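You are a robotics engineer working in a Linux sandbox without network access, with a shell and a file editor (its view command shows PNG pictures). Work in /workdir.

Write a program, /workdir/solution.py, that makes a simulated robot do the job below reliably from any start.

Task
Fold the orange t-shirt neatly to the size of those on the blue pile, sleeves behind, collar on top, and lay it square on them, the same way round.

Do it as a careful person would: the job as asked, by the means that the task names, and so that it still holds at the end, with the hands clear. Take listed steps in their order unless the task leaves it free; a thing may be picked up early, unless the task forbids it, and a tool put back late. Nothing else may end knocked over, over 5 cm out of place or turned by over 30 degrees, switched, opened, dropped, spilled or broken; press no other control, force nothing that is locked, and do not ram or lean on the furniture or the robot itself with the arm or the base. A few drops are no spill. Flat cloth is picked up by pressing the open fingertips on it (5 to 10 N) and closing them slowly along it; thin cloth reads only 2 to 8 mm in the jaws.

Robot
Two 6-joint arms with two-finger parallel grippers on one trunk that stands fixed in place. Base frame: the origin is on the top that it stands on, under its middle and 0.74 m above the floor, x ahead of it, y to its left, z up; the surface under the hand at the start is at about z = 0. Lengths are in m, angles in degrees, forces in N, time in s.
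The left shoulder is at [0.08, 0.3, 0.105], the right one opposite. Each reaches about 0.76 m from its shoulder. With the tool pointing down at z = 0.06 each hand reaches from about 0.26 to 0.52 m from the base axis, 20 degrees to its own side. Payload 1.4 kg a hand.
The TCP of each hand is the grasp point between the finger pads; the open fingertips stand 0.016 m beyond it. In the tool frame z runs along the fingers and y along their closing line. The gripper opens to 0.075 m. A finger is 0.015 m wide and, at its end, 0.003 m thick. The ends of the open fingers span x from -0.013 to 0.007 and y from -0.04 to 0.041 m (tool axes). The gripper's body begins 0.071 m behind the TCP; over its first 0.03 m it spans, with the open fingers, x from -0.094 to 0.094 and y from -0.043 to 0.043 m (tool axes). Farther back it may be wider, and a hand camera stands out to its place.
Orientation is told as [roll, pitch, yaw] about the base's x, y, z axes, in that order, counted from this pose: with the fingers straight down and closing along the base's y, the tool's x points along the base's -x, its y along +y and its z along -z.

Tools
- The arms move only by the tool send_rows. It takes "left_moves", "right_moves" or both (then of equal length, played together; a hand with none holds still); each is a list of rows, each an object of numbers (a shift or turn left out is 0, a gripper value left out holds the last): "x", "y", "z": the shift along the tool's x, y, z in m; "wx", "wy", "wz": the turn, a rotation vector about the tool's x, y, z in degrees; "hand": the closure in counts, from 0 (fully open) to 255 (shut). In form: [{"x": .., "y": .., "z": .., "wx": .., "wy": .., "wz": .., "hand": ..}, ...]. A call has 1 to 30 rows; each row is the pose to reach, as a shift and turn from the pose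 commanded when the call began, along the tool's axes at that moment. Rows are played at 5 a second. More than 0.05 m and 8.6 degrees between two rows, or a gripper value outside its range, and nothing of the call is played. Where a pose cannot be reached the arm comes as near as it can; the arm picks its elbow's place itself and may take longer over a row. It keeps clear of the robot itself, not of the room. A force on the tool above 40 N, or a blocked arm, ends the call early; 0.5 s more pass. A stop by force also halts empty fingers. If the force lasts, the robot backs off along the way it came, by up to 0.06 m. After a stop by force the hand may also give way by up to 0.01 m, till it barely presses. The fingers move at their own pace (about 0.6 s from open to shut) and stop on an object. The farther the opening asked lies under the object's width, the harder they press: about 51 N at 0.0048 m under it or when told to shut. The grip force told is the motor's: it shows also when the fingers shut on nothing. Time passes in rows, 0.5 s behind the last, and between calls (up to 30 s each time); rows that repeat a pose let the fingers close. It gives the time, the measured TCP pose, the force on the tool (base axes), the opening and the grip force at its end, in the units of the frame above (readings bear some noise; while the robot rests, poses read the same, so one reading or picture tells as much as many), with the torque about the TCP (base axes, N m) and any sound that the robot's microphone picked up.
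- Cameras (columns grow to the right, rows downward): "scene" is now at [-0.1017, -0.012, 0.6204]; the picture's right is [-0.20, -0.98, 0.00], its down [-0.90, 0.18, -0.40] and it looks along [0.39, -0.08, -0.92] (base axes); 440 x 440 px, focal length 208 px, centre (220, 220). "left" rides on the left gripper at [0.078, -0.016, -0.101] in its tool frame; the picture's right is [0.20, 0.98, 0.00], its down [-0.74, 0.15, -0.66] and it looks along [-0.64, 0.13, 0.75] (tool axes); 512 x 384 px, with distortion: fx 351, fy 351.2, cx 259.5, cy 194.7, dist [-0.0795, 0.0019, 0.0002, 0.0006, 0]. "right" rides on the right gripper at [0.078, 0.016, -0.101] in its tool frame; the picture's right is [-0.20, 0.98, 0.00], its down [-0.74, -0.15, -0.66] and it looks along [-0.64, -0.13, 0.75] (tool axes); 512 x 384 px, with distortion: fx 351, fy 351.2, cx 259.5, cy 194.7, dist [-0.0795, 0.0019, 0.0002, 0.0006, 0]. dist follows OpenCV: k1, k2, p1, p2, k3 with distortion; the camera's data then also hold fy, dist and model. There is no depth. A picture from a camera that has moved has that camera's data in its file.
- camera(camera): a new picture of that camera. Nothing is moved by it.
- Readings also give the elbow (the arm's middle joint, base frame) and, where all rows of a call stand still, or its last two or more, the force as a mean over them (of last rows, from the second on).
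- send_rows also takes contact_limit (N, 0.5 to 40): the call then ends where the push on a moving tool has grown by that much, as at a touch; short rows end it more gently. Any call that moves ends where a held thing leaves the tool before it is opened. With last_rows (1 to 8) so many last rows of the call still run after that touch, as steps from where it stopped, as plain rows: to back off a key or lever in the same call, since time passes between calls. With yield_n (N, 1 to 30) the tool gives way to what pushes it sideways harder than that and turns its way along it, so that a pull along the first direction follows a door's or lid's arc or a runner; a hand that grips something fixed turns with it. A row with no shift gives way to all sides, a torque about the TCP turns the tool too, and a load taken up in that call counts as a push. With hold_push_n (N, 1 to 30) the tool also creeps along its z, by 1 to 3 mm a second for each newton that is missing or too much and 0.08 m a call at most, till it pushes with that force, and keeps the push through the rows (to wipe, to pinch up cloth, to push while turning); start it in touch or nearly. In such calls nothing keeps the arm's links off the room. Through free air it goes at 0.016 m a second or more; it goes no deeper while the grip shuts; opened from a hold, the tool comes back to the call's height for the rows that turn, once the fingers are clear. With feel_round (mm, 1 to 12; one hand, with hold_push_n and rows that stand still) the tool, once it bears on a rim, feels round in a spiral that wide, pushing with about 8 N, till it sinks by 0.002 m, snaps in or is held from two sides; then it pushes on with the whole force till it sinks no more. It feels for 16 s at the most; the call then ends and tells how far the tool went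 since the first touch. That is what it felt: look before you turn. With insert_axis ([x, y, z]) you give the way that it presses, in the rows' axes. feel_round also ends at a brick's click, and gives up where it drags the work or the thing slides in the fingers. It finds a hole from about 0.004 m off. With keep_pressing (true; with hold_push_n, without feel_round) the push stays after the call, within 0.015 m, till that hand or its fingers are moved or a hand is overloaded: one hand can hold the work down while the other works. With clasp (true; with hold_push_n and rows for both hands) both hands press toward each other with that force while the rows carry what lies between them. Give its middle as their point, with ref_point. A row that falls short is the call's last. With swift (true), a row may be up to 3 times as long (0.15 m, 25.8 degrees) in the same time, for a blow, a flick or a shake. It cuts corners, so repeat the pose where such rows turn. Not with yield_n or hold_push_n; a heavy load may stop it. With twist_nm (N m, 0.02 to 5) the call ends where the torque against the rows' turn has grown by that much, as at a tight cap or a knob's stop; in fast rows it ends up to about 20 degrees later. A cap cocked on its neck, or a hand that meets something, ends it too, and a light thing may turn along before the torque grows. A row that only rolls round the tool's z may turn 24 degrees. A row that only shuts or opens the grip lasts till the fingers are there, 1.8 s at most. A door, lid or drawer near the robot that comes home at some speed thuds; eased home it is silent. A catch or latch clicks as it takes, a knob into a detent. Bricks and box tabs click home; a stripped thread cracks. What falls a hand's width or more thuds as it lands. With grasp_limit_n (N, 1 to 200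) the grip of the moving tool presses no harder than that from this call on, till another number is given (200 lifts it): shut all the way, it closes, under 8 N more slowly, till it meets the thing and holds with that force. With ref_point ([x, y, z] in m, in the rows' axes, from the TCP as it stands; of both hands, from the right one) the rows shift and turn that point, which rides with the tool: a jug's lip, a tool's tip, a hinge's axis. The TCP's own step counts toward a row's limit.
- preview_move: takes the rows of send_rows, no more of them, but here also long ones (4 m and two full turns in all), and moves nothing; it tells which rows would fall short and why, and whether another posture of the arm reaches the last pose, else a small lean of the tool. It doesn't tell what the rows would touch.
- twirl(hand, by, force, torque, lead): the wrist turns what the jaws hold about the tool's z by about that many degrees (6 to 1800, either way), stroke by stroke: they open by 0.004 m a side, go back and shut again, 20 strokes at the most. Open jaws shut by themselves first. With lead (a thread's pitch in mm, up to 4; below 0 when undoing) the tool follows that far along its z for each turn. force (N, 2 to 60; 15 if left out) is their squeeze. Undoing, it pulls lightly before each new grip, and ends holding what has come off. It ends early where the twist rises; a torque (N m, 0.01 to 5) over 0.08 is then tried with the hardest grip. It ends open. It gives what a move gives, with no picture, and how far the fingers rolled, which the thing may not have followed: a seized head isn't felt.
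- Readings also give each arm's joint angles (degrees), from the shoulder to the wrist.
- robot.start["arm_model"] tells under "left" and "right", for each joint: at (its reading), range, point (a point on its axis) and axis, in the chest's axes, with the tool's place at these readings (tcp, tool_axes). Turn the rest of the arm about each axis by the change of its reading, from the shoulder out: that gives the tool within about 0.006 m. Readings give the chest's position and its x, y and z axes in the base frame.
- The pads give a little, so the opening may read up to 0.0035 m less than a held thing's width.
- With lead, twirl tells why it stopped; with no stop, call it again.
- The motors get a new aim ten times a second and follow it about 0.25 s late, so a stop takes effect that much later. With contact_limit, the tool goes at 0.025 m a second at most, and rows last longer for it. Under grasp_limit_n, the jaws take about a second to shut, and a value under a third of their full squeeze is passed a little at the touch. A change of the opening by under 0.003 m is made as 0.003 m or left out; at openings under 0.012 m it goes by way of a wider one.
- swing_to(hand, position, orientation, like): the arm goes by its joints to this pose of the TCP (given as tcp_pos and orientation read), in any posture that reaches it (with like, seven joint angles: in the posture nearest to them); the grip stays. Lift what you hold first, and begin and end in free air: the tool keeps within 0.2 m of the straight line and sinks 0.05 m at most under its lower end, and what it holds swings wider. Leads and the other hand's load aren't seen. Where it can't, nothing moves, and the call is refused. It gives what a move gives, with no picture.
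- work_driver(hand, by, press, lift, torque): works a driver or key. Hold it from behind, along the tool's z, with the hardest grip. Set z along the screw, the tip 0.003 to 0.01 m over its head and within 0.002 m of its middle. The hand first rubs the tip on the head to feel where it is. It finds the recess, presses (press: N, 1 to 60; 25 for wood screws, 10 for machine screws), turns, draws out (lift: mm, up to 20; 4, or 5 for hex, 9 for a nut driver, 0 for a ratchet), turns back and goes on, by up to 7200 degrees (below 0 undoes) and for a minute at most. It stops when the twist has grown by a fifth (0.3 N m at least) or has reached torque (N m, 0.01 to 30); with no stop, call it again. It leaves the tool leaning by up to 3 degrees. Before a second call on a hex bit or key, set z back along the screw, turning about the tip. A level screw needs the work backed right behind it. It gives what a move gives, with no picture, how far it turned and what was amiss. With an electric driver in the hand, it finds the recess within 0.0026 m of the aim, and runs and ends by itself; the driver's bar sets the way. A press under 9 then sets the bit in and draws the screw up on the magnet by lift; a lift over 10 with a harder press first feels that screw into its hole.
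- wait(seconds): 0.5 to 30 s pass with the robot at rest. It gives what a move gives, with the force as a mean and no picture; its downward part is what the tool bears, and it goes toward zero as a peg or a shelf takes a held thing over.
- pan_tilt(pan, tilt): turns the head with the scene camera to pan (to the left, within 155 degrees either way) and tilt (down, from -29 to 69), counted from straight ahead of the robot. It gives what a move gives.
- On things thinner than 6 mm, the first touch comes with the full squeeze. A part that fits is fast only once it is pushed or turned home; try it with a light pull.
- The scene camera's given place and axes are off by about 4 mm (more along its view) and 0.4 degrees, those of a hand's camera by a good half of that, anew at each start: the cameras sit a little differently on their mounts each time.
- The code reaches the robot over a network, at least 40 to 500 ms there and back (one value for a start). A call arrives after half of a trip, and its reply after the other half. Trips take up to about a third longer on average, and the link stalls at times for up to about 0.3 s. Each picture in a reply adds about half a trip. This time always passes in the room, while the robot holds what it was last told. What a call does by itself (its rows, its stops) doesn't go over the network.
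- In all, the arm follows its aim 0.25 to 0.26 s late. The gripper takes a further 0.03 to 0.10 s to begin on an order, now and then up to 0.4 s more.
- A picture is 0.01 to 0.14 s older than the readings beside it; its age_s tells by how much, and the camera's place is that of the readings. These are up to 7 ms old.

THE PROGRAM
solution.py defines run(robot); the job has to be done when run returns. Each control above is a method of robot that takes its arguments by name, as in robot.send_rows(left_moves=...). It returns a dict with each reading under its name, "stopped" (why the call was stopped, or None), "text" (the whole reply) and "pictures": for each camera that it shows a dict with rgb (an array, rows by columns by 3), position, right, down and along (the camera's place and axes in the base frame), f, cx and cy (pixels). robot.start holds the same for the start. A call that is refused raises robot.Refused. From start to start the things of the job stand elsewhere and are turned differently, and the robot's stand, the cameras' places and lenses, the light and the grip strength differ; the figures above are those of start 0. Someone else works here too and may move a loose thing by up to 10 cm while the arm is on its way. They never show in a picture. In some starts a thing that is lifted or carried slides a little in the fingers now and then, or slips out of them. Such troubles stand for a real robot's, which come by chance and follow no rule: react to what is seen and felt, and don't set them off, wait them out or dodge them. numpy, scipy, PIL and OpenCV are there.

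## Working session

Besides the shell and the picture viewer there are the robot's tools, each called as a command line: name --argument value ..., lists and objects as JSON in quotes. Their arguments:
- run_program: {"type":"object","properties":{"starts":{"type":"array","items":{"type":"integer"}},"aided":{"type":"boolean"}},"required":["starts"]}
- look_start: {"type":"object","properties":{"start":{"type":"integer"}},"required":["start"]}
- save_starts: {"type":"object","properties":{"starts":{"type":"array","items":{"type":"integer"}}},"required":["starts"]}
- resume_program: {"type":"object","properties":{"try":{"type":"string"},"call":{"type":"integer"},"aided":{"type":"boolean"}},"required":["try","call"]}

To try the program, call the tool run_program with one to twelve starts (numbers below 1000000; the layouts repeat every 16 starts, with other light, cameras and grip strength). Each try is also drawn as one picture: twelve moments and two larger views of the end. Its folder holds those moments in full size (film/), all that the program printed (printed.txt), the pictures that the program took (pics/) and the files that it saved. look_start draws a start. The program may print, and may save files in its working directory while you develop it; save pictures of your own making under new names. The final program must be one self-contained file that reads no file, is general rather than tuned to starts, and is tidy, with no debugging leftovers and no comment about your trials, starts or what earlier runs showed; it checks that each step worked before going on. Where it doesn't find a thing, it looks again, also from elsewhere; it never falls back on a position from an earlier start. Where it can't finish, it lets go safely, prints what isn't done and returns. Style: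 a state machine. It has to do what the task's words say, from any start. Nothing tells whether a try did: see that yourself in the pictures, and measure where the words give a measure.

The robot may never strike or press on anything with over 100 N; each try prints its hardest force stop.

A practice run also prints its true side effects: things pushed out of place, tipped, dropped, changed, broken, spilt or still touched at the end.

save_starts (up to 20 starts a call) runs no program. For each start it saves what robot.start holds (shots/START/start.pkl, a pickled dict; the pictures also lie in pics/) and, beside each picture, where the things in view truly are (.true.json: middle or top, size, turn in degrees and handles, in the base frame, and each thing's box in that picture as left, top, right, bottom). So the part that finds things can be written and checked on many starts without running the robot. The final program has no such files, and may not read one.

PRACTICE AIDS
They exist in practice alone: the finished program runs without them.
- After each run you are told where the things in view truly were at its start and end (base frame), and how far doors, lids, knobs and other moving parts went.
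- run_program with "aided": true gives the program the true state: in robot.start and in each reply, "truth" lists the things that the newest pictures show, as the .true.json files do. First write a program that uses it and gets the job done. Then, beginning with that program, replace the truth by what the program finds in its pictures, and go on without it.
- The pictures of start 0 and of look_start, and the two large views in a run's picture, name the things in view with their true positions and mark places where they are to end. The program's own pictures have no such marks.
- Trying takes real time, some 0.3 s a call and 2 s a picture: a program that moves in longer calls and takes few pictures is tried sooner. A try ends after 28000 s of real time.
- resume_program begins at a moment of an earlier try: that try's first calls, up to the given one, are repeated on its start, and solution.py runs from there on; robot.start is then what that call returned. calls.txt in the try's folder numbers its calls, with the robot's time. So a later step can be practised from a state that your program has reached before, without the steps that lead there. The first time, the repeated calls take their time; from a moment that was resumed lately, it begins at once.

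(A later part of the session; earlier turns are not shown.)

run_program --starts '[32,33,34,35,37,39,40,41,42,43,44,45]' --aided true

```text
start 32: the program ran to its end; ended at 217 s after 115 calls; force stops 0; side effects: none; picture: runs/068_start32/film.png
truly, at the start (base frame, m): orange t-shirt middle [0.203, -0.054, 0.028], its own corners (two of the hem, then the upper outer ends) [[0.143, -0.027, 0.002], [0.159, -0.118, 0.002], [0.186, -0.149, 0.001], [0.17, 0.034, 0.001]], the middle of its top edge [0.299, -0.088, 0.002], 20% lying open; folded blue t-shirt middle [0.266, 0.238, 0.031], turned -60.0 degrees; folded blue t-shirt middle [0.272, 0.243, 0.01], turned -62.0 degrees
truly, at the end (base frame, m): orange t-shirt middle [0.393, -0.137, 0.007], its own corners (two of the hem, then the upper outer ends) [[0.159, -0.068, 0.012], [0.321, -0.322, 0.018], [0.509, -0.247, 0.015], [0.461, 0.058, 0.015]], the middle of its top edge [0.569, -0.074, 0.003], 76% lying open; folded blue t-shirt middle [0.266, 0.238, 0.031], turned -60.0 degrees; folded blue t-shirt middle [0.272, 0.243, 0.01], turned -62.0 degrees

start 33: the program ran to its end; ended at 185 s after 106 calls; force stops 0; side effects: none; picture: runs/068_start33/film.png
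truly, at the start (base frame, m): orange t-shirt middle [0.357, 0.169, 0.028], its own corners (two of the hem, then the upper outer ends) [[0.418, 0.147, 0.002], [0.396, 0.236, 0.002], [0.367, 0.265, 0.001], [0.395, 0.084, 0.001]], the middle of its top edge [0.258, 0.197, 0.002], 20% lying open; folded blue t-shirt middle [0.404, -0.183, 0.031], turned 81.0 degrees; folded blue t-shirt middle [0.394, -0.181, 0.01], turned 78.0 degrees
truly, at the end (base frame, m): orange t-shirt middle [0.261, 0.18, 0.007], its own corners (two of the hem, then the upper outer ends) [[0.32, 0.398, 0.018], [0.399, 0.355, 0.011], [0.193, 0.119, 0.019], [0.231, 0.066, 0.01]], the middle of its top edge [0.182, -0.002, 0.002], 57% lying open; folded blue t-shirt middle [0.404, -0.183, 0.031], turned 81.0 degrees; folded blue t-shirt middle [0.394, -0.181, 0.01], turned 78.0 degrees
spread: the fingers keep closing on nothing

start 34: the program ran to its end; ended at 215 s after 125 calls; force stops 0; side effects: none; picture: runs/068_start34/film.png
truly, at the start (base frame, m): orange t-shirt middle [0.31, 0.121, 0.028], its own corners (two of the hem, then the upper outer ends) [[0.375, 0.123, 0.002], [0.321, 0.198, 0.002], [0.284, 0.214, 0.001], [0.377, 0.056, 0.001]], the middle of its top edge [0.208, 0.11, 0.002], 20% lying open; folded blue t-shirt middle [0.365, -0.209, 0.031], turned 78.0 degrees; folded blue t-shirt middle [0.356, -0.207, 0.01], turned 75.0 degrees
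truly, at the end (base frame, m): orange t-shirt middle [0.336, -0.004, 0.009], its own corners (two of the hem, then the upper outer ends) [[0.604, -0.067, 0.002], [0.462, 0.203, 0.011], [0.13, 0.129, 0.014], [0.365, -0.057, 0.001]], the middle of its top edge [0.175, -0.111, 0.007], 74% lying open; folded blue t-shirt middle [0.367, -0.209, 0.031], turned 77.0 degrees; folded blue t-shirt middle [0.357, -0.208, 0.01], turned 74.0 degrees
spread: a move ended early: stopped in row 14 (left hand): the held thing left the tool; the commanded pose is now the measured one
spread: a move ended early: stopped in row 6 (left hand): the held thing left the tool; the commanded pose is now the measured one

start 35: the program ran to its end; ended at 222 s after 115 calls; force stops 0; side effects: none; picture: runs/068_start35/film.png
truly, at the start (base frame, m): orange t-shirt middle [0.297, 0.196, 0.028], its own corners (two of the hem, then the upper outer ends) [[0.361, 0.206, 0.002], [0.299, 0.274, 0.002], [0.26, 0.286, 0.001], [0.371, 0.14, 0.001]], the middle of its top edge [0.197, 0.173, 0.002], 20% lying open; folded blue t-shirt middle [0.352, -0.151, 0.031], turned 81.0 degrees; folded blue t-shirt middle [0.342, -0.148, 0.01], turned 78.0 degrees
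truly, at the end (base frame, m): orange t-shirt middle [0.332, 0.161, 0.005], its own corners (two of the hem, then the upper outer ends) [[0.413, 0.353, 0.001], [0.229, 0.404, 0.002], [0.248, 0.063, 0.002], [0.544, 0.025, 0.008]], the middle of its top edge [0.289, -0.037, 0.002], 83% lying open; folded blue t-shirt middle [0.352, -0.151, 0.031], turned 81.0 degrees; folded blue t-shirt middle [0.342, -0.148, 0.01], turned 78.0 degrees
spread: the fingers keep closing on nothing
spread: the fingers keep closing on nothing

start 37: the program ran to its end; ended at 218 s after 134 calls; force stops 0; side effects: none; picture: runs/068_start37/film.png
truly, at the start (base frame, m): orange t-shirt middle [0.285, 0.068, 0.028], its own corners (two of the hem, then the upper outer ends) [[0.35, 0.059, 0.002], [0.31, 0.142, 0.002], [0.276, 0.164, 0.001], [0.34, -0.007, 0.001]], the middle of its top edge [0.184, 0.075, 0.002], 20% lying open; folded blue t-shirt middle [0.315, -0.233, 0.031], turned 67.0 degrees; folded blue t-shirt middle [0.306, -0.238, 0.01], turned 64.0 degrees
truly, at the end (base frame, m): orange t-shirt middle [0.297, 0.11, 0.005], its own corners (two of the hem, then the upper outer ends) [[0.279, 0.349, 0.014], [0.493, 0.287, 0.002], [0.469, -0.055, 0.004], [0.26, 0.004, 0.007]], the middle of its top edge [0.218, -0.075, 0.002], 80% lying open; folded blue t-shirt middle [0.315, -0.233, 0.031], turned 67.0 degrees; folded blue t-shirt middle [0.306, -0.238, 0.01], turned 64.0 degrees

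start 39: the program ran to its end; ended at 213 s after 133 calls; force stops 0; side effects: none; picture: runs/068_start39/film.png
truly, at the start (base frame, m): orange t-shirt middle [0.272, 0.077, 0.028], its own corners (two of the hem, then the upper outer ends) [[0.325, 0.038, 0.002], [0.328, 0.13, 0.002], [0.308, 0.166, 0.001], [0.285, -0.016, 0.001]], the middle of its top edge [0.185, 0.13, 0.002], 20% lying open; folded blue t-shirt middle [0.353, -0.303, 0.031], turned 95.0 degrees; folded blue t-shirt middle [0.341, -0.31, 0.01], turned 93.0 degrees
truly, at the end (base frame, m): orange t-shirt middle [0.278, 0.02, 0.008], its own corners (two of the hem, then the upper outer ends) [[0.285, 0.252, 0.008], [0.411, 0.2, 0.018], [0.252, -0.04, 0.023], [0.256, -0.092, 0.012]], the middle of its top edge [0.231, -0.167, 0.003], 55% lying open; folded blue t-shirt middle [0.335, -0.285, 0.031], turned 83.0 degrees; folded blue t-shirt middle [0.34, -0.319, 0.01], turned 89.0 degrees
spread: the fingers keep closing on nothing

start 40: the program ran to its end; ended at 210 s after 125 calls; force stops 0; side effects: none; picture: runs/068_start40/film.png
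truly, at the start (base frame, m): orange t-shirt middle [0.347, 0.228, 0.028], its own corners (two of the hem, then the upper outer ends) [[0.41, 0.211, 0.002], [0.381, 0.298, 0.002], [0.35, 0.325, 0.001], [0.392, 0.146, 0.001]], the middle of its top edge [0.247, 0.248, 0.002], 21% lying open; folded blue t-shirt middle [0.226, -0.108, 0.031], turned 109.0 degrees; folded blue t-shirt middle [0.218, -0.118, 0.01], turned 106.0 degrees
truly, at the end (base frame, m): orange t-shirt middle [0.288, 0.2, 0.01], its own corners (two of the hem, then the upper outer ends) [[0.407, 0.376, 0.002], [0.338, 0.42, 0.006], [0.347, 0.097, 0.026], [0.255, 0.115, 0.001]], the middle of its top edge [0.145, 0.052, 0.008], 61% lying open; folded blue t-shirt middle [0.226, -0.108, 0.031], turned 109.0 degrees; folded blue t-shirt middle [0.218, -0.118, 0.01], turned 106.0 degrees
spread: the fingers keep closing on nothing

start 41: the program ran to its end; ended at 224 s after 134 calls; force stops 0; side effects: trial tee is still touched; picture: runs/068_start41/film.png
truly, at the start (base frame, m): orange t-shirt middle [0.259, 0.08, 0.028], its own corners (two of the hem, then the upper outer ends) [[0.324, 0.072, 0.002], [0.282, 0.153, 0.002], [0.248, 0.175, 0.001], [0.316, 0.005, 0.001]], the middle of its top edge [0.157, 0.084, 0.002], 21% lying open; folded blue t-shirt middle [0.326, -0.16, 0.031], turned 81.0 degrees; folded blue t-shirt middle [0.317, -0.157, 0.01], turned 79.0 degrees
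truly, at the end (base frame, m): orange t-shirt middle [0.337, 0.165, 0.006], its own corners (two of the hem, then the upper outer ends) [[0.529, 0.34, -0.012], [0.295, 0.412, 0.015], [0.29, 0.076, 0.005], [0.484, 0.001, 0.007]], the middle of its top edge [0.262, -0.024, 0.006], 77% lying open; folded blue t-shirt middle [0.321, -0.155, 0.031], turned 82.0 degrees; folded blue t-shirt middle [0.312, -0.178, 0.01], turned 82.0 degrees
fold_first_side: the fingers keep closing on nothing

start 42: the program ran to its end; ended at 222 s after 120 calls; force stops 0; side effects: none; picture: runs/068_start42/film.png
truly, at the start (base frame, m): orange t-shirt middle [0.249, 0.245, 0.028], its own corners (two of the hem, then the upper outer ends) [[0.307, 0.215, 0.002], [0.296, 0.306, 0.002], [0.272, 0.339, 0.001], [0.276, 0.156, 0.001]], the middle of its top edge [0.155, 0.285, 0.002], 20% lying open; folded blue t-shirt middle [0.309, -0.168, 0.031], turned 87.0 degrees; folded blue t-shirt middle [0.299, -0.168, 0.01], turned 84.0 degrees
truly, at the end (base frame, m): orange t-shirt middle [0.353, 0.223, 0.005], its own corners (two of the hem, then the upper outer ends) [[0.181, 0.422, 0.01], [0.102, 0.161, 0.002], [0.384, 0.047, 0.006], [0.517, 0.295, 0.018]], the middle of its top edge [0.533, 0.178, -0.026], 85% lying open; folded blue t-shirt middle [0.307, -0.167, 0.031], turned 89.0 degrees; folded blue t-shirt middle [0.298, -0.199, 0.01], turned 88.0 degrees
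spread: a move ended early: stopped in row 8 (left hand): the held thing left the tool; the commanded pose is now the measured one

start 43: the program ran to its end; ended at 215 s after 134 calls; force stops 0; side effects: none; picture: runs/068_start43/film.png
truly, at the start (base frame, m): orange t-shirt middle [0.16, 0.06, 0.028], its own corners (two of the hem, then the upper outer ends) [[0.184, 0.121, 0.002], [0.094, 0.101, 0.002], [0.064, 0.074, 0.001], [0.246, 0.096, 0.001]], the middle of its top edge [0.13, -0.037, 0.002], 21% lying open; folded blue t-shirt middle [0.587, 0.073, 0.031], turned 165.0 degrees; folded blue t-shirt middle [0.587, 0.064, 0.01], turned 162.0 degrees
truly, at the end (base frame, m): orange t-shirt middle [0.354, 0.131, 0.009], its own corners (two of the hem, then the upper outer ends) [[0.145, -0.018, 0.01], [0.404, -0.131, 0.005], [0.511, 0.148, 0.011], [0.204, 0.337, 0.01]], the middle of its top edge [0.442, 0.295, 0.002], 87% lying open; folded blue t-shirt middle [0.587, 0.073, 0.031], turned 165.0 degrees
turn_over: the fingers keep closing on nothing
assess: a move ended early: it fell short

start 44: the program ran to its end; ended at 157 s after 93 calls; force stops 0; side effects: none; picture: runs/068_start44/film.png
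truly, at the start (base frame, m): orange t-shirt middle [0.205, -0.067, 0.028], its own corners (two of the hem, then the upper outer ends) [[0.141, -0.052, 0.002], [0.174, -0.138, 0.002], [0.205, -0.164, 0.001], [0.157, 0.013, 0.001]], the middle of its top edge [0.306, -0.084, 0.002], 20% lying open; folded blue t-shirt middle [0.261, 0.311, 0.031], turned -95.0 degrees; folded blue t-shirt middle [0.271, 0.31, 0.01], turned -97.0 degrees
truly, at the end (base frame, m): orange t-shirt middle [0.293, -0.072, 0.008], its own corners (two of the hem, then the upper outer ends) [[0.409, -0.227, 0.002], [0.291, -0.286, 0.021], [0.276, 0.037, 0.012], [0.215, 0.002, 0.029]], the middle of its top edge [0.248, 0.113, 0.002], 50% lying open; folded blue t-shirt middle [0.261, 0.311, 0.031], turned -95.0 degrees; folded blue t-shirt middle [0.271, 0.31, 0.01], turned -97.0 degrees

start 45: the program ran to its end; ended at 215 s after 123 calls; force stops 1, the hardest at 40 N; side effects: trial tee is still touched; picture: runs/068_start45/film.png
truly, at the start (base frame, m): orange t-shirt middle [0.205, 0.106, 0.028], its own corners (two of the hem, then the upper outer ends) [[0.27, 0.109, 0.002], [0.215, 0.183, 0.002], [0.178, 0.199, 0.001], [0.273, 0.042, 0.001]], the middle of its top edge [0.103, 0.094, 0.002], 20% lying open; folded blue t-shirt middle [0.277, -0.289, 0.031], turned 109.0 degrees; folded blue t-shirt middle [0.268, -0.299, 0.01], turned 106.0 degrees
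truly, at the end (base frame, m): orange t-shirt middle [0.246, 0.085, 0.007], its own corners (two of the hem, then the upper outer ends) [[0.404, -0.105, 0.002], [0.447, 0.209, 0.011], [0.207, 0.279, 0.017], [0.18, -0.124, 0.022]], the middle of its top edge [0.265, 0.096, 0.004], 66% lying open; folded blue t-shirt middle [0.277, -0.289, 0.031], turned 109.0 degrees; folded blue t-shirt middle [0.268, -0.299, 0.01], turned 106.0 degrees
spread: a move ended early: stopped in row 9 (left hand): the force on the tool passed its limit at 40 N (the readings are from after the stop); the commanded pose is now the measured one
spread: the fingers keep closing on nothing
spread: the fingers keep closing on nothing
spread: the fingers keep closing on nothing
spread: the fingers keep closing on nothing
spread: the fingers keep closing on nothing
spread: the fingers keep closing on nothing
```

```bash
cd /workdir && wc -l src/*.py dev/*.py | tail -60 && ls runs | tail -15
```

```text
     8 dev/exp11.py
    23 dev/exp12.py
    26 dev/exp13.py
    26 dev/exp14.py
    26 dev/exp15.py
    23 dev/exp16.py
    21 dev/exp17.py
    20 dev/exp18.py
    21 dev/exp19.py
    27 dev/exp2.py
    22 dev/exp20.py
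     9 dev/exp21.py
    21 dev/exp22.py
    20 dev/exp23.py
    23 dev/exp24.py
    23 dev/exp25.py
    23 dev/exp26.py
    13 dev/exp27.py
    24 dev/exp28.py
    17 dev/exp29.py
    26 dev/exp3.py
    14 dev/exp30.py
    16 dev/exp31.py
    33 dev/exp32.py
    18 dev/exp4.py
    10 dev/exp5.py
    16 dev/exp6.py
    20 dev/exp7.py
    16 dev/exp8.py
    22 dev/exp9.py
    35 dev/fake.py
    21 dev/feas.py
    19 dev/feas2.py
    39 dev/fitcol.py
    18 dev/fitcol2.py
    44 dev/fitcol3.py
    46 dev/kin.py
    13 dev/lasts.py
    15 dev/layouts.py
    12 dev/ld.py
    45 dev/lib0.py
    14 dev/mont.py
    11 dev/pick.py
    24 dev/pinches.py
    14 dev/reachmap.py
    19 dev/sheet.py
    19 dev/show.py
     7 dev/spans.py
    20 dev/t_corn.py
    15 dev/t_face.py
    17 dev/t_fit.py
    15 dev/t_kin.py
     6 dev/t_pile.py
    17 dev/t_plan.py
    19 dev/t_ref.py
    18 dev/top.py
     5 dev/tr.py
    11 dev/v_pile.py
    21 dev/zoom.py
  2711 total
067_start27
067_start28
067_start29
068_start32
068_start33
068_start34
068_start35
068_start37
068_start39
068_start40
068_start41
068_start42
068_start43
068_start44
068_start45
```

```bash
cd /workdir && cat src/a_arm.py src/b_see.py
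```

```text
import itertools

import cv2
import numpy as np
from scipy import ndimage, optimize
from scipy.spatial.transform import Rotation

# ---------------------------------------------------------------- the arms

SIDES = ("left", "right")
SIGN = {"left": 1, "right": -1}
ARM_BASE = {"left": np.array([0.06, 0.3]), "right": np.array([0.06, -0.3])}
SHOULDER = np.array([0.02, 0.105])          # out from the first axis, and up
UPPER_ARM, FOREARM, FOREARM_BEND = 0.264, 0.2522, np.radians(13.76)
WRIST_LINK = 0.074
TIP_BEYOND_TCP = 0.016
WRIST_TO_TIP = np.array([0.044, 0.0, 0.166 + TIP_BEYOND_TCP])   # tool axes
JOINT_LOW = np.radians([-140, -60, 20, -85, -80, -114])
JOINT_HIGH = np.radians([140, 115, 168, 85, 80, 114])
TOOL_DOWN = np.diag([-1.0, 1.0, -1.0])
TOOL_AHEAD = np.array([[0.0, 0, 1], [0, 1, 0], [-1, 0, 0]])
FULL_OPENING = 0.075
ELBOW_SIDEWAYS = 0.365                      # the elbows may always go this far out
HAND_BALLS = np.array([[0, 0, -0.03], [-0.045, 0, -0.1], [0.08, 0, -0.124], -WRIST_TO_TIP])
HAND_RADII = np.array([0.025, 0.075, 0.02, 0.055])
GRIPPER_BALLS = np.array([[0, 0.035, -0.015], [0, -0.035, -0.015], [-0.078, 0.052, -0.073], [-0.078, -0.052, -0.073],
                          [-0.06, 0, -0.1], [-0.01, 0.055, -0.085], [-0.01, -0.055, -0.085], [0.087, -0.02, -0.122],
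                          [-0.045, 0, -0.176]])          # of the left hand; the right one mirrors it
ARM_RADII = np.array([0.018, 0.018, 0.019, 0.019, 0.036, 0.018, 0.018, 0.016, 0.041,    # gripper
                      0.042, 0.049, 0.09, 0.08])                                        # wrist, upper arm
HULL_BALLS = np.array([[0, 0, -0.1], [-0.075, 0, -0.1], [0.08, 0, -0.124], -WRIST_TO_TIP])  # housing, camera, wrist
HULL_RADII = np.array([0.05, 0.025, 0.028, 0.048])
ARM_ROOM = 0.006                            # kept free between the arms
HEAD_POST = np.array([[-0.028, 0, 0], [-0.228, 0, 0.5]])
ROW_TURN = np.radians(8.1)
STATION_GAP = 0.05                          # the wrist is checked this often along a path
WRIST_OFFSETS = np.radians(np.stack(np.meshgrid(
    np.arange(-50, 121, 10), np.arange(-45, 46, 15), np.arange(-45, 46, 15)), -1).reshape(-1, 3))


class Trouble(Exception):
    """A step that cannot be carried out as planned."""


def unit(v):
    v = np.asarray(v, float)
    return v / (np.linalg.norm(v, axis=-1, keepdims=True) + 1e-12)


def heading(v):
    return np.arctan2(v[..., 1], v[..., 0])


def direction(angle):
    return np.stack([np.cos(angle), np.sin(angle)], -1)


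def left_of(v):
    return np.asarray(v)[..., ::-1] * [-1, 1]


def at(xy, z):
    return np.insert(np.asarray(xy, float), 2, z, axis=-1)


def turned(axis, angle):
    return Rotation.from_rotvec(unit(axis) * np.asarray(angle, float)[..., None]).as_matrix()


def resampled(values, given, wanted):
    return np.stack([np.interp(wanted, given, column) for column in values.T], -1)


def tool_frame(yaw, tilt):
    """Tool axes with the fingers leaning by tilt toward yaw and closing level, across yaw."""
    angles = np.stack(np.broadcast_arrays(-np.asarray(tilt, float), yaw), -1)
    return Rotation.from_euler("yz", angles).as_matrix() @ TOOL_DOWN


def solve_arm(side, tip, frame):
    """Closed-form inverse kinematics for any number of poses: joints, reachable, elbow, wrist."""
    wrist = tip - frame @ WRIST_TO_TIP
    out = wrist[..., :2] - ARM_BASE[side]
    swing = np.arctan2(out[..., 1], out[..., 0])
    ahead = np.stack([np.cos(swing), np.sin(swing), 0 * swing], -1)
    across = np.stack([-np.sin(swing), np.cos(swing), 0 * swing], -1)
    fingers = frame[..., 2]
    splay = np.arcsin(np.clip((fingers * across).sum(-1), -1, 1))
    pitch = np.arctan2(fingers[..., 2], (fingers * ahead).sum(-1))
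    r = np.linalg.norm(out, axis=-1) - WRIST_LINK * np.cos(pitch) - SHOULDER[0]
    z = wrist[..., 2] - WRIST_LINK * np.sin(pitch) - SHOULDER[1]
    cos_bend = (r * r + z * z - UPPER_ARM ** 2 - FOREARM ** 2) / (2 * UPPER_ARM * FOREARM)
    bend = np.arccos(np.clip(cos_bend, -1, 1))
    upper = np.arctan2(z, r) + np.arctan2(FOREARM * np.sin(bend), UPPER_ARM + FOREARM * np.cos(bend))
    fore = upper - bend - FOREARM_BEND
    below = ahead * np.sin(pitch)[..., None] - np.cos(pitch)[..., None] * [0, 0, 1]
    roll = np.arctan2(-(frame[..., 1] * below).sum(-1), (frame[..., 0] * below).sum(-1))
    joints = np.stack([swing, np.pi / 2 - upper, bend + FOREARM_BEND, fore - pitch, splay, roll], -1)
    elbow = at(ARM_BASE[side], SHOULDER[1]) + ahead * (SHOULDER[0] + UPPER_ARM * np.cos(upper))[..., None]
    elbow[..., 2] += UPPER_ARM * np.sin(upper)
    reachable = ((joints > JOINT_LOW) & (joints < JOINT_HIGH)).all(-1) & (np.abs(cos_bend) < 0.96)
    return joints, reachable, elbow, wrist


def distance_to_segment(points, a, b):
    along, offset = (b - a)[..., None, :], points - a[..., None, :]
    t = np.clip((offset * along).sum(-1) / (along * along).sum(-1), 0, 1)
    return np.linalg.norm(offset - t[..., None] * along, axis=-1)


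def balls_on_hand(tip, frame, centres):
    return tip[..., None, :] + np.swapaxes(frame @ centres.T, -1, -2)


def arm_balls(side, tip, frame):
    joints, _, elbow, wrist = solve_arm(side, tip, frame)
    swing, pitch = joints[..., 0], np.pi / 2 - joints[..., 1:4].sum(-1)
    link = np.stack([np.cos(swing) * np.cos(pitch), np.sin(swing) * np.cos(pitch), np.sin(pitch)], -1)
    back = np.stack([-np.cos(swing) * np.sin(pitch), -np.sin(swing) * np.sin(pitch), np.cos(pitch)], -1)
    upper_arm = elbow + 0.6 * (at(ARM_BASE[side], SHOULDER[1]) - elbow)
    gripper = balls_on_hand(tip, frame, GRIPPER_BALLS * [1, SIGN[side], 1])
    return np.concatenate([gripper, np.stack([wrist + 0.065 * back, wrist - 0.072 * link, elbow, upper_arm], -2)], -2)


def room_between(balls, others):
    """The gap between two arms, each given by its balls."""
    gaps = np.linalg.norm(balls[..., :, None, :] - others[..., None, :, :], axis=-1)
    return (gaps - ARM_RADII[:, None] - ARM_RADII).min((-1, -2))


def room_to_body(side, tip, frame, elbow):
    """How far the hand stays from its own arm and from the head's post."""
    balls, foot = balls_on_hand(tip, frame, HAND_BALLS), at(ARM_BASE[side], 0.0)
    shoulder = at(ARM_BASE[side], SHOULDER[1])
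    gaps = np.minimum.reduce([distance_to_segment(balls, foot, shoulder) - 0.058,
                              distance_to_segment(balls, shoulder, elbow) - 0.045,
                              distance_to_segment(balls, *HEAD_POST) - 0.094])
    return (gaps - HAND_RADII).min(-1)


class Oblong:
    """A rectangle on the table; axis points along its length."""

    def __init__(self, centre, axis, length, width):
        self.centre, self.axis, self.length, self.width = np.asarray(centre, float), unit(axis), length, width

    def point(self, along, across):
        return self.centre + along * self.axis + across * left_of(self.axis)

    def distance(self, xy):
        """Distance from its border, negative inside."""
        beyond = np.abs((xy - self.centre) @ np.c_[self.axis, left_of(self.axis)]) - [self.length / 2, self.width / 2]
        return np.linalg.norm(np.maximum(beyond, 0), axis=-1) + np.minimum(beyond.max(-1), 0)


class Table:
    """What stands round the hands: the top with its edges, the room at the sides, and the pile."""

    def __init__(self):
        self.far, self.edge, self.room = 0.5, dict.fromkeys(SIDES, 0.4), dict.fromkeys(SIDES, 0.42)
        self.pile, self.pile_top = None, 0.042

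    def usable(self, side, tip, frame):
        _, reachable, elbow, _ = solve_arm(side, tip, frame)
        hull = balls_on_hand(tip, frame, HULL_BALLS)
        gaps = [hull[..., 2], self.room["left"] - hull[..., 1], self.room["right"] + hull[..., 1]]
        if self.pile is not None:
            gaps.append(np.hypot(np.maximum(self.pile.distance(hull[..., :2]), 0),
                                 np.maximum(hull[..., 2] - self.pile_top, 0)))
        clear = (np.min(gaps, 0) - HULL_RADII).min(-1) > 0.006
        clear &= SIGN[side] * elbow[..., 1] < max(ELBOW_SIDEWAYS, self.room[side] - 0.06)
        return reachable & clear & (room_to_body(side, tip, frame, elbow) > 0.02)


def wrist_angles(side, tip, frame):
    """Pitch in the arm's plane, splay out of it and roll, the last two kept within their ranges."""
    joints = solve_arm(side, tip, frame)[0]
    pitch = np.pi / 2 - joints[1] - joints[2] - joints[3]
    return np.r_[pitch, np.clip(joints[4:], JOINT_LOW[4:] + 1e-3, JOINT_HIGH[4:] - 1e-3)]


def wrist_frame(side, tip, angles):
    local = Rotation.from_euler("YZX", angles.reshape(-1, 3) * [-1, 1, 1]).as_matrix() @ TOOL_AHEAD
    local = local.reshape(*angles.shape, 3)
    out = tip[..., :2] - ARM_BASE[side]
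    aside = np.clip((local @ WRIST_TO_TIP)[..., 1] / np.linalg.norm(out, axis=-1), -1, 1)
    swing = np.arctan2(out[..., 1], out[..., 0]) - np.arcsin(aside)
    return Rotation.from_euler("z", swing.reshape(-1, 1)).as_matrix().reshape(local.shape) @ local


def eased_wrist(table, side, tips, wanted, others):
    """Wrist angles along a path that keep it in reach and clear, as near to the wanted ones as may be."""
    angles = wanted[1:, None] + WRIST_OFFSETS
    spots = np.broadcast_to(tips[1:, None], angles.shape)
    frames = wrist_frame(side, spots, angles)
    usable = table.usable(side, spots, frames)
    offsets, totals, trail = np.zeros((1, 3)), np.zeros(1), []
    for k, good in enumerate(usable):
        if not good.any():
            raise Trouble(f"the {side} hand cannot reach {tips[k + 1].round(3)}")
        options = WRIST_OFFSETS[good]
        cost = (options ** 2).sum(-1) * (10 if tips[k + 1, 2] < 0.03 else 1)
        if others is not None:
            room = room_between(arm_balls(side, spots[k, good], frames[k, good]), others[k + 1])
            cost = cost + 400 * np.maximum(0, ARM_ROOM + 0.012 - room)
        best = cost.argsort()[:150]
        steps = totals[:, None] + 4 * ((offsets[:, None] - options[best]) ** 2).sum(-1)
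        offsets, totals = options[best], steps.min(0) + cost[best]
        trail.append((offsets, steps.argmin(0)))
    eased, choice = wanted.copy(), totals.argmin()
    for k in range(len(trail), 0, -1):
        eased[k] += trail[k - 1][0][choice]
        choice = trail[k - 1][1][choice]
    return eased


def other(side):
    return SIDES[1 - SIDES.index(side)]


class Hands:
    """Moves the fingertips along paths in the base frame and keeps track of the commanded poses."""

    def __init__(self, robot, table):
        self.robot, self.table = robot, table
        self.reading = robot.start
        self.aim = {side: self.measured(side) for side in SIDES}
        self.opening = dict.fromkeys(SIDES, FULL_OPENING)
        self.adrift = set(SIDES)            # hands whose aims are taken from readings, so some millimetres off

    def measured(self, side):
        frame = Rotation.from_euler("xyz", self.reading[side + "_orientation"], degrees=True).as_matrix() @ TOOL_DOWN
        return np.array(self.reading[side + "_tcp_pos"]) + TIP_BEYOND_TCP * frame[:, 2], frame

    def tip(self, side):
        return self.aim[side][0].copy()

    def lag(self, side):
        return self.aim[side][0] - self.measured(side)[0]

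    def width(self, side):
        return self.reading[side + "_gripper_width"]

    def holds(self, side):
        return self.opening[side] == 0 and self.width(side) > 0.0004

    def picture(self, camera):
        return self.robot.camera(camera=camera)["pictures"][camera]

    def swing(self, side, tip, frame):
        angles = Rotation.from_matrix(frame @ TOOL_DOWN).as_euler("xyz", degrees=True)
        tcp = tip - TIP_BEYOND_TCP * frame[:, 2]
        self.reading = self.robot.swing_to(hand=side, position=tcp.tolist(), orientation=angles.tolist())
        self.aim[side] = (tip, frame)
        self.adrift.discard(side)

    def plan(self, paths, step=0.045, swift=False):
        """Rows for paths: per hand, equally many waypoints (tip, frame or None, opening or None)."""
        states = {side: self._states(side, path) for side, path in paths.items()}
        lengths = np.max([np.linalg.norm(np.diff(state[:, :3], axis=0), axis=1) for state in states.values()], 0)
        corners = np.r_[0, np.cumsum(np.ceil(lengths / STATION_GAP + 1e-6))].astype(int)
        states = {side: resampled(state, corners, np.arange(corners[-1] + 1)) for side, state in states.items()}
        self._ease(states)
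        fine = np.linspace(0, corners[-1], 8 * corners[-1] + 1)
        sizes = np.max([self._row_sizes(side, resampled(state, np.arange(len(state)), fine), step, swift)
                        for side, state in states.items()], 0)
        progress = np.r_[0, np.cumsum(sizes + 1e-6)]
        marks = [np.linspace(a, b, int(b - a + 0.999) + 1 + (b - a < 1e-3))[1:]
                 for a, b in zip(progress[8 * corners[:-1]], progress[8 * corners[1:]])]
        times = np.interp(np.concatenate(marks), progress, fine)
        states = {side: resampled(state, np.arange(len(state)), times) for side, state in states.items()}
        if self._room(states).min() < min(ARM_ROOM, self._room({}).min() - 0.002):
            raise Trouble("the arms would come too near each other")
        return {side: list(zip(*self._poses(side, state), state[:, 6])) for side, state in states.items()}

    def _states(self, side, path):
        """Tip, wrist angles and opening: as they are now, then at each waypoint."""
        (tip, frame), opening = self.aim[side], self.opening[side]
        states = [np.r_[tip, wrist_angles(side, tip, frame), opening]]
        for tip, new_frame, new_opening in path:
            frame = frame if new_frame is None else new_frame
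            opening = opening if new_opening is None else new_opening
            states.append(np.r_[tip, wrist_angles(side, np.asarray(tip, float), frame), opening])
        return np.array(states)

    @staticmethod
    def _poses(side, state):
        return state[:, :3], wrist_frame(side, state[:, :3], state[:, 3:6])

    def _balls(self, side, states):
        return arm_balls(side, *(self._poses(side, states[side]) if side in states else self.aim[side]))

    def _room(self, states):
        return room_between(*(self._balls(side, states) for side in SIDES))

    def _ease(self, states):
        """Turns the wrists away from what was asked where the reach or the other arm needs it."""
        wanted = {side: state[:, 3:6].copy() for side, state in states.items()}
        for side, state in states.items():
            if not self.table.usable(side, *self._poses(side, state[1:])).all():
                state[:, 3:6] = eased_wrist(self.table, side, state[:, :3], wanted[side], None)
        for side in 2 * list(states):
            if self._room(states)[1:].min() > ARM_ROOM + 0.004:
                return
            others = np.broadcast_to(self._balls(other(side), states), (len(states[side]), len(ARM_RADII), 3))
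            states[side][:, 3:6] = eased_wrist(self.table, side, states[side][:, :3], wanted[side], others)

    def _row_sizes(self, side, state, step, swift):
        tips, frames = self._poses(side, state)
        shifts = np.linalg.norm(np.diff(tips - TIP_BEYOND_TCP * frames[:, :, 2], axis=0), axis=1)
        turns = Rotation.from_matrix(np.swapaxes(frames[:-1], 1, 2) @ frames[1:]).magnitude()
        return np.maximum(shifts / step, turns / (3 * ROW_TURN if swift else ROW_TURN))

    def follow(self, paths, step=0.045, swift=False):
        self.play(self.plan(paths, step, swift), swift)

    def play(self, rows, swift=False):
        for first in range(0, len(next(iter(rows.values()))), 30):
            call = {"swift": True} if swift else {}
            for side, part in rows.items():
                part = part[first:first + 30]
                call[side + "_moves"] = [self._row(side, *pose) for pose in part]
                self.aim[side], self.opening[side] = part[-1][:2], part[-1][2]
            self.reading = self.robot.send_rows(**call)
            astray = max(np.linalg.norm(self.lag(side)) for side in rows) > 0.05
            if self.reading["stopped"] or astray:
                self.adrift.update(rows)
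                self.aim.update({side: self.measured(side) for side in rows})
                raise Trouble(f"a move ended early: {self.reading['stopped'] or 'it fell short'}")

    def _row(self, side, tip, frame, opening):
        tip0, frame0 = self.aim[side]
        shift = frame0.T @ (tip - tip0 - TIP_BEYOND_TCP * (frame - frame0)[:, 2])
        turn = Rotation.from_matrix(frame0.T @ frame).as_rotvec(degrees=True)
        values = [*shift, *turn, np.clip(255 * (1 - opening / FULL_OPENING), 0, 255)]
        return dict(zip(("x", "y", "z", "wx", "wy", "wz", "hand"), map(float, values)))
# ---------------------------------------------------------------- seeing

CELL = 0.002                                # the top view's grid
MAP_X, MAP_Y = 0.8, 0.6                     # its far and left borders
MAP_SHAPE = (420, 600)
FINGER_HULL = np.array([[x, y, z] for z, xs, ys in ((0.0, (-0.004, 0.004), (-0.001, 0.004)),
                                                    (-0.075, (-0.02, 0.02), (-0.001, 0.026)))
                        for x in xs for y in ys])


def to_cell(xy):
    """Column and row of the top view."""
    xy = np.asarray(xy, float)
    return np.stack([MAP_Y - xy[..., 1], MAP_X - xy[..., 0]], -1) / CELL


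def from_cell(cell):
    cell = np.asarray(cell, float)
    return np.stack([MAP_X - cell[..., 1] * CELL, MAP_Y - cell[..., 0] * CELL], -1)


MAP_XY = from_cell(np.stack(np.meshgrid(np.arange(MAP_SHAPE[1]), np.arange(MAP_SHAPE[0])), -1))


def project(picture, points):
    ray = points - picture["position"]
    depth = np.maximum(ray @ picture["along"], 1e-3)
    x, y = ray @ picture["right"] / depth, ray @ picture["down"] / depth
    if "dist" in picture:
        r2 = np.minimum(x * x + y * y, 2.0)
        bulge = 1 + picture["dist"][0] * r2 + picture["dist"][1] * r2 * r2
        x, y = x * bulge, y * bulge
    return np.stack([picture["cx"] + picture["f"] * x, picture["cy"] + picture.get("fy", picture["f"]) * y], -1)


def top_view(picture, height):
    """The picture as a map of the level plane at that height."""
    pixels = project(picture, np.dstack([MAP_XY, np.full(MAP_SHAPE, height)])) - 0.5
    return cv2.remap(np.ascontiguousarray(picture["rgb"]), pixels.astype(np.float32), None, cv2.INTER_CUBIC)


def disc(radius):
    return cv2.getStructuringElement(cv2.MORPH_ELLIPSE, (2 * radius + 1, 2 * radius + 1))


def largest_patch(mask):
    count, labels, stats, _ = cv2.connectedComponentsWithStats(mask.astype(np.uint8))
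    if count < 2:
        return np.zeros(mask.shape, bool)
    return labels == 1 + stats[1:, cv2.CC_STAT_AREA].argmax()


def is_orange(view):
    r, g, b = np.moveaxis(view.astype(np.float32), -1, 0)
    return (r - b > 0.42 * r) & (r - g > 0.27 * r) & (r > 35)


def is_blue(view):
    r, g, b = np.moveaxis(view.astype(np.float32), -1, 0)
    return (b - r > 0.4 * b) & (b > 50)


def orange_patch(view):
    closed = cv2.morphologyEx(is_orange(view).astype(np.uint8), cv2.MORPH_CLOSE, disc(2))
    return ndimage.binary_fill_holes(largest_patch(closed))


def blue_patch(view):
    opened = cv2.morphologyEx(is_blue(view).astype(np.uint8), cv2.MORPH_OPEN, disc(2))
    return ndimage.binary_fill_holes(largest_patch(opened))


def finger_pixels(picture, tip, frame, opening):
    """Where the hand's own fingers cover its picture."""
    covered = np.zeros(picture["rgb"].shape[:2], np.uint8)
    for sign in (-1, 1):
        corners = FINGER_HULL * [1, sign, 1] + [0, sign * opening / 2, 0]
        outline = cv2.convexHull(project(picture, tip + corners @ frame.T).astype(np.int32))
        cv2.fillConvexPoly(covered, outline, 1)
    return cv2.dilate(covered, disc(5)) > 0


def seen_shift(picture, hidden, coloured, patch, height, spot):
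    """How far from its place in the patch a hand's camera sees the outline round this spot, and how well it fits."""
    signs = np.where(coloured(picture["rgb"]), 1.0, -1.0) * ~hidden
    seen = top_view({**picture, "rgb": signs.astype(np.float32)}, height)
    seen *= np.exp(-((MAP_XY - spot) ** 2).sum(-1) / (2 * 0.04 ** 2))
    search, reach = 16, 45
    centre = tuple(np.round(to_cell(spot)).astype(float))
    window = cv2.getRectSubPix(seen, (2 * reach + 1,) * 2, centre)
    outline = cv2.getRectSubPix(np.where(patch, 1, -1).astype(np.float32), (2 * (reach + search) + 1,) * 2, centre)
    cells = np.stack(np.meshgrid(*[np.arange(-search, search + 1)] * 2), -1)
    score = cv2.matchTemplate(outline, window, cv2.TM_CCORR) - 0.35 * (cells ** 2).sum(-1)
    return CELL * cells.reshape(-1, 2)[score.argmax()][::-1], score.max() / (np.abs(window).sum() + 1e-6)


def sample(grid, xy):
    cell = np.round(to_cell(xy)).astype(int)
    return grid[cell[..., 1].clip(0, MAP_SHAPE[0] - 1), cell[..., 0].clip(0, MAP_SHAPE[1] - 1)]


def signed_distance(mask):
    """Distance to the mask's border in m, positive inside."""
    inside = cv2.distanceTransform(mask.astype(np.uint8), cv2.DIST_L2, 5)
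    outside = cv2.distanceTransform((~mask).astype(np.uint8), cv2.DIST_L2, 5)
    return (inside - outside + np.where(mask, -0.5, 0.5)) * CELL
```

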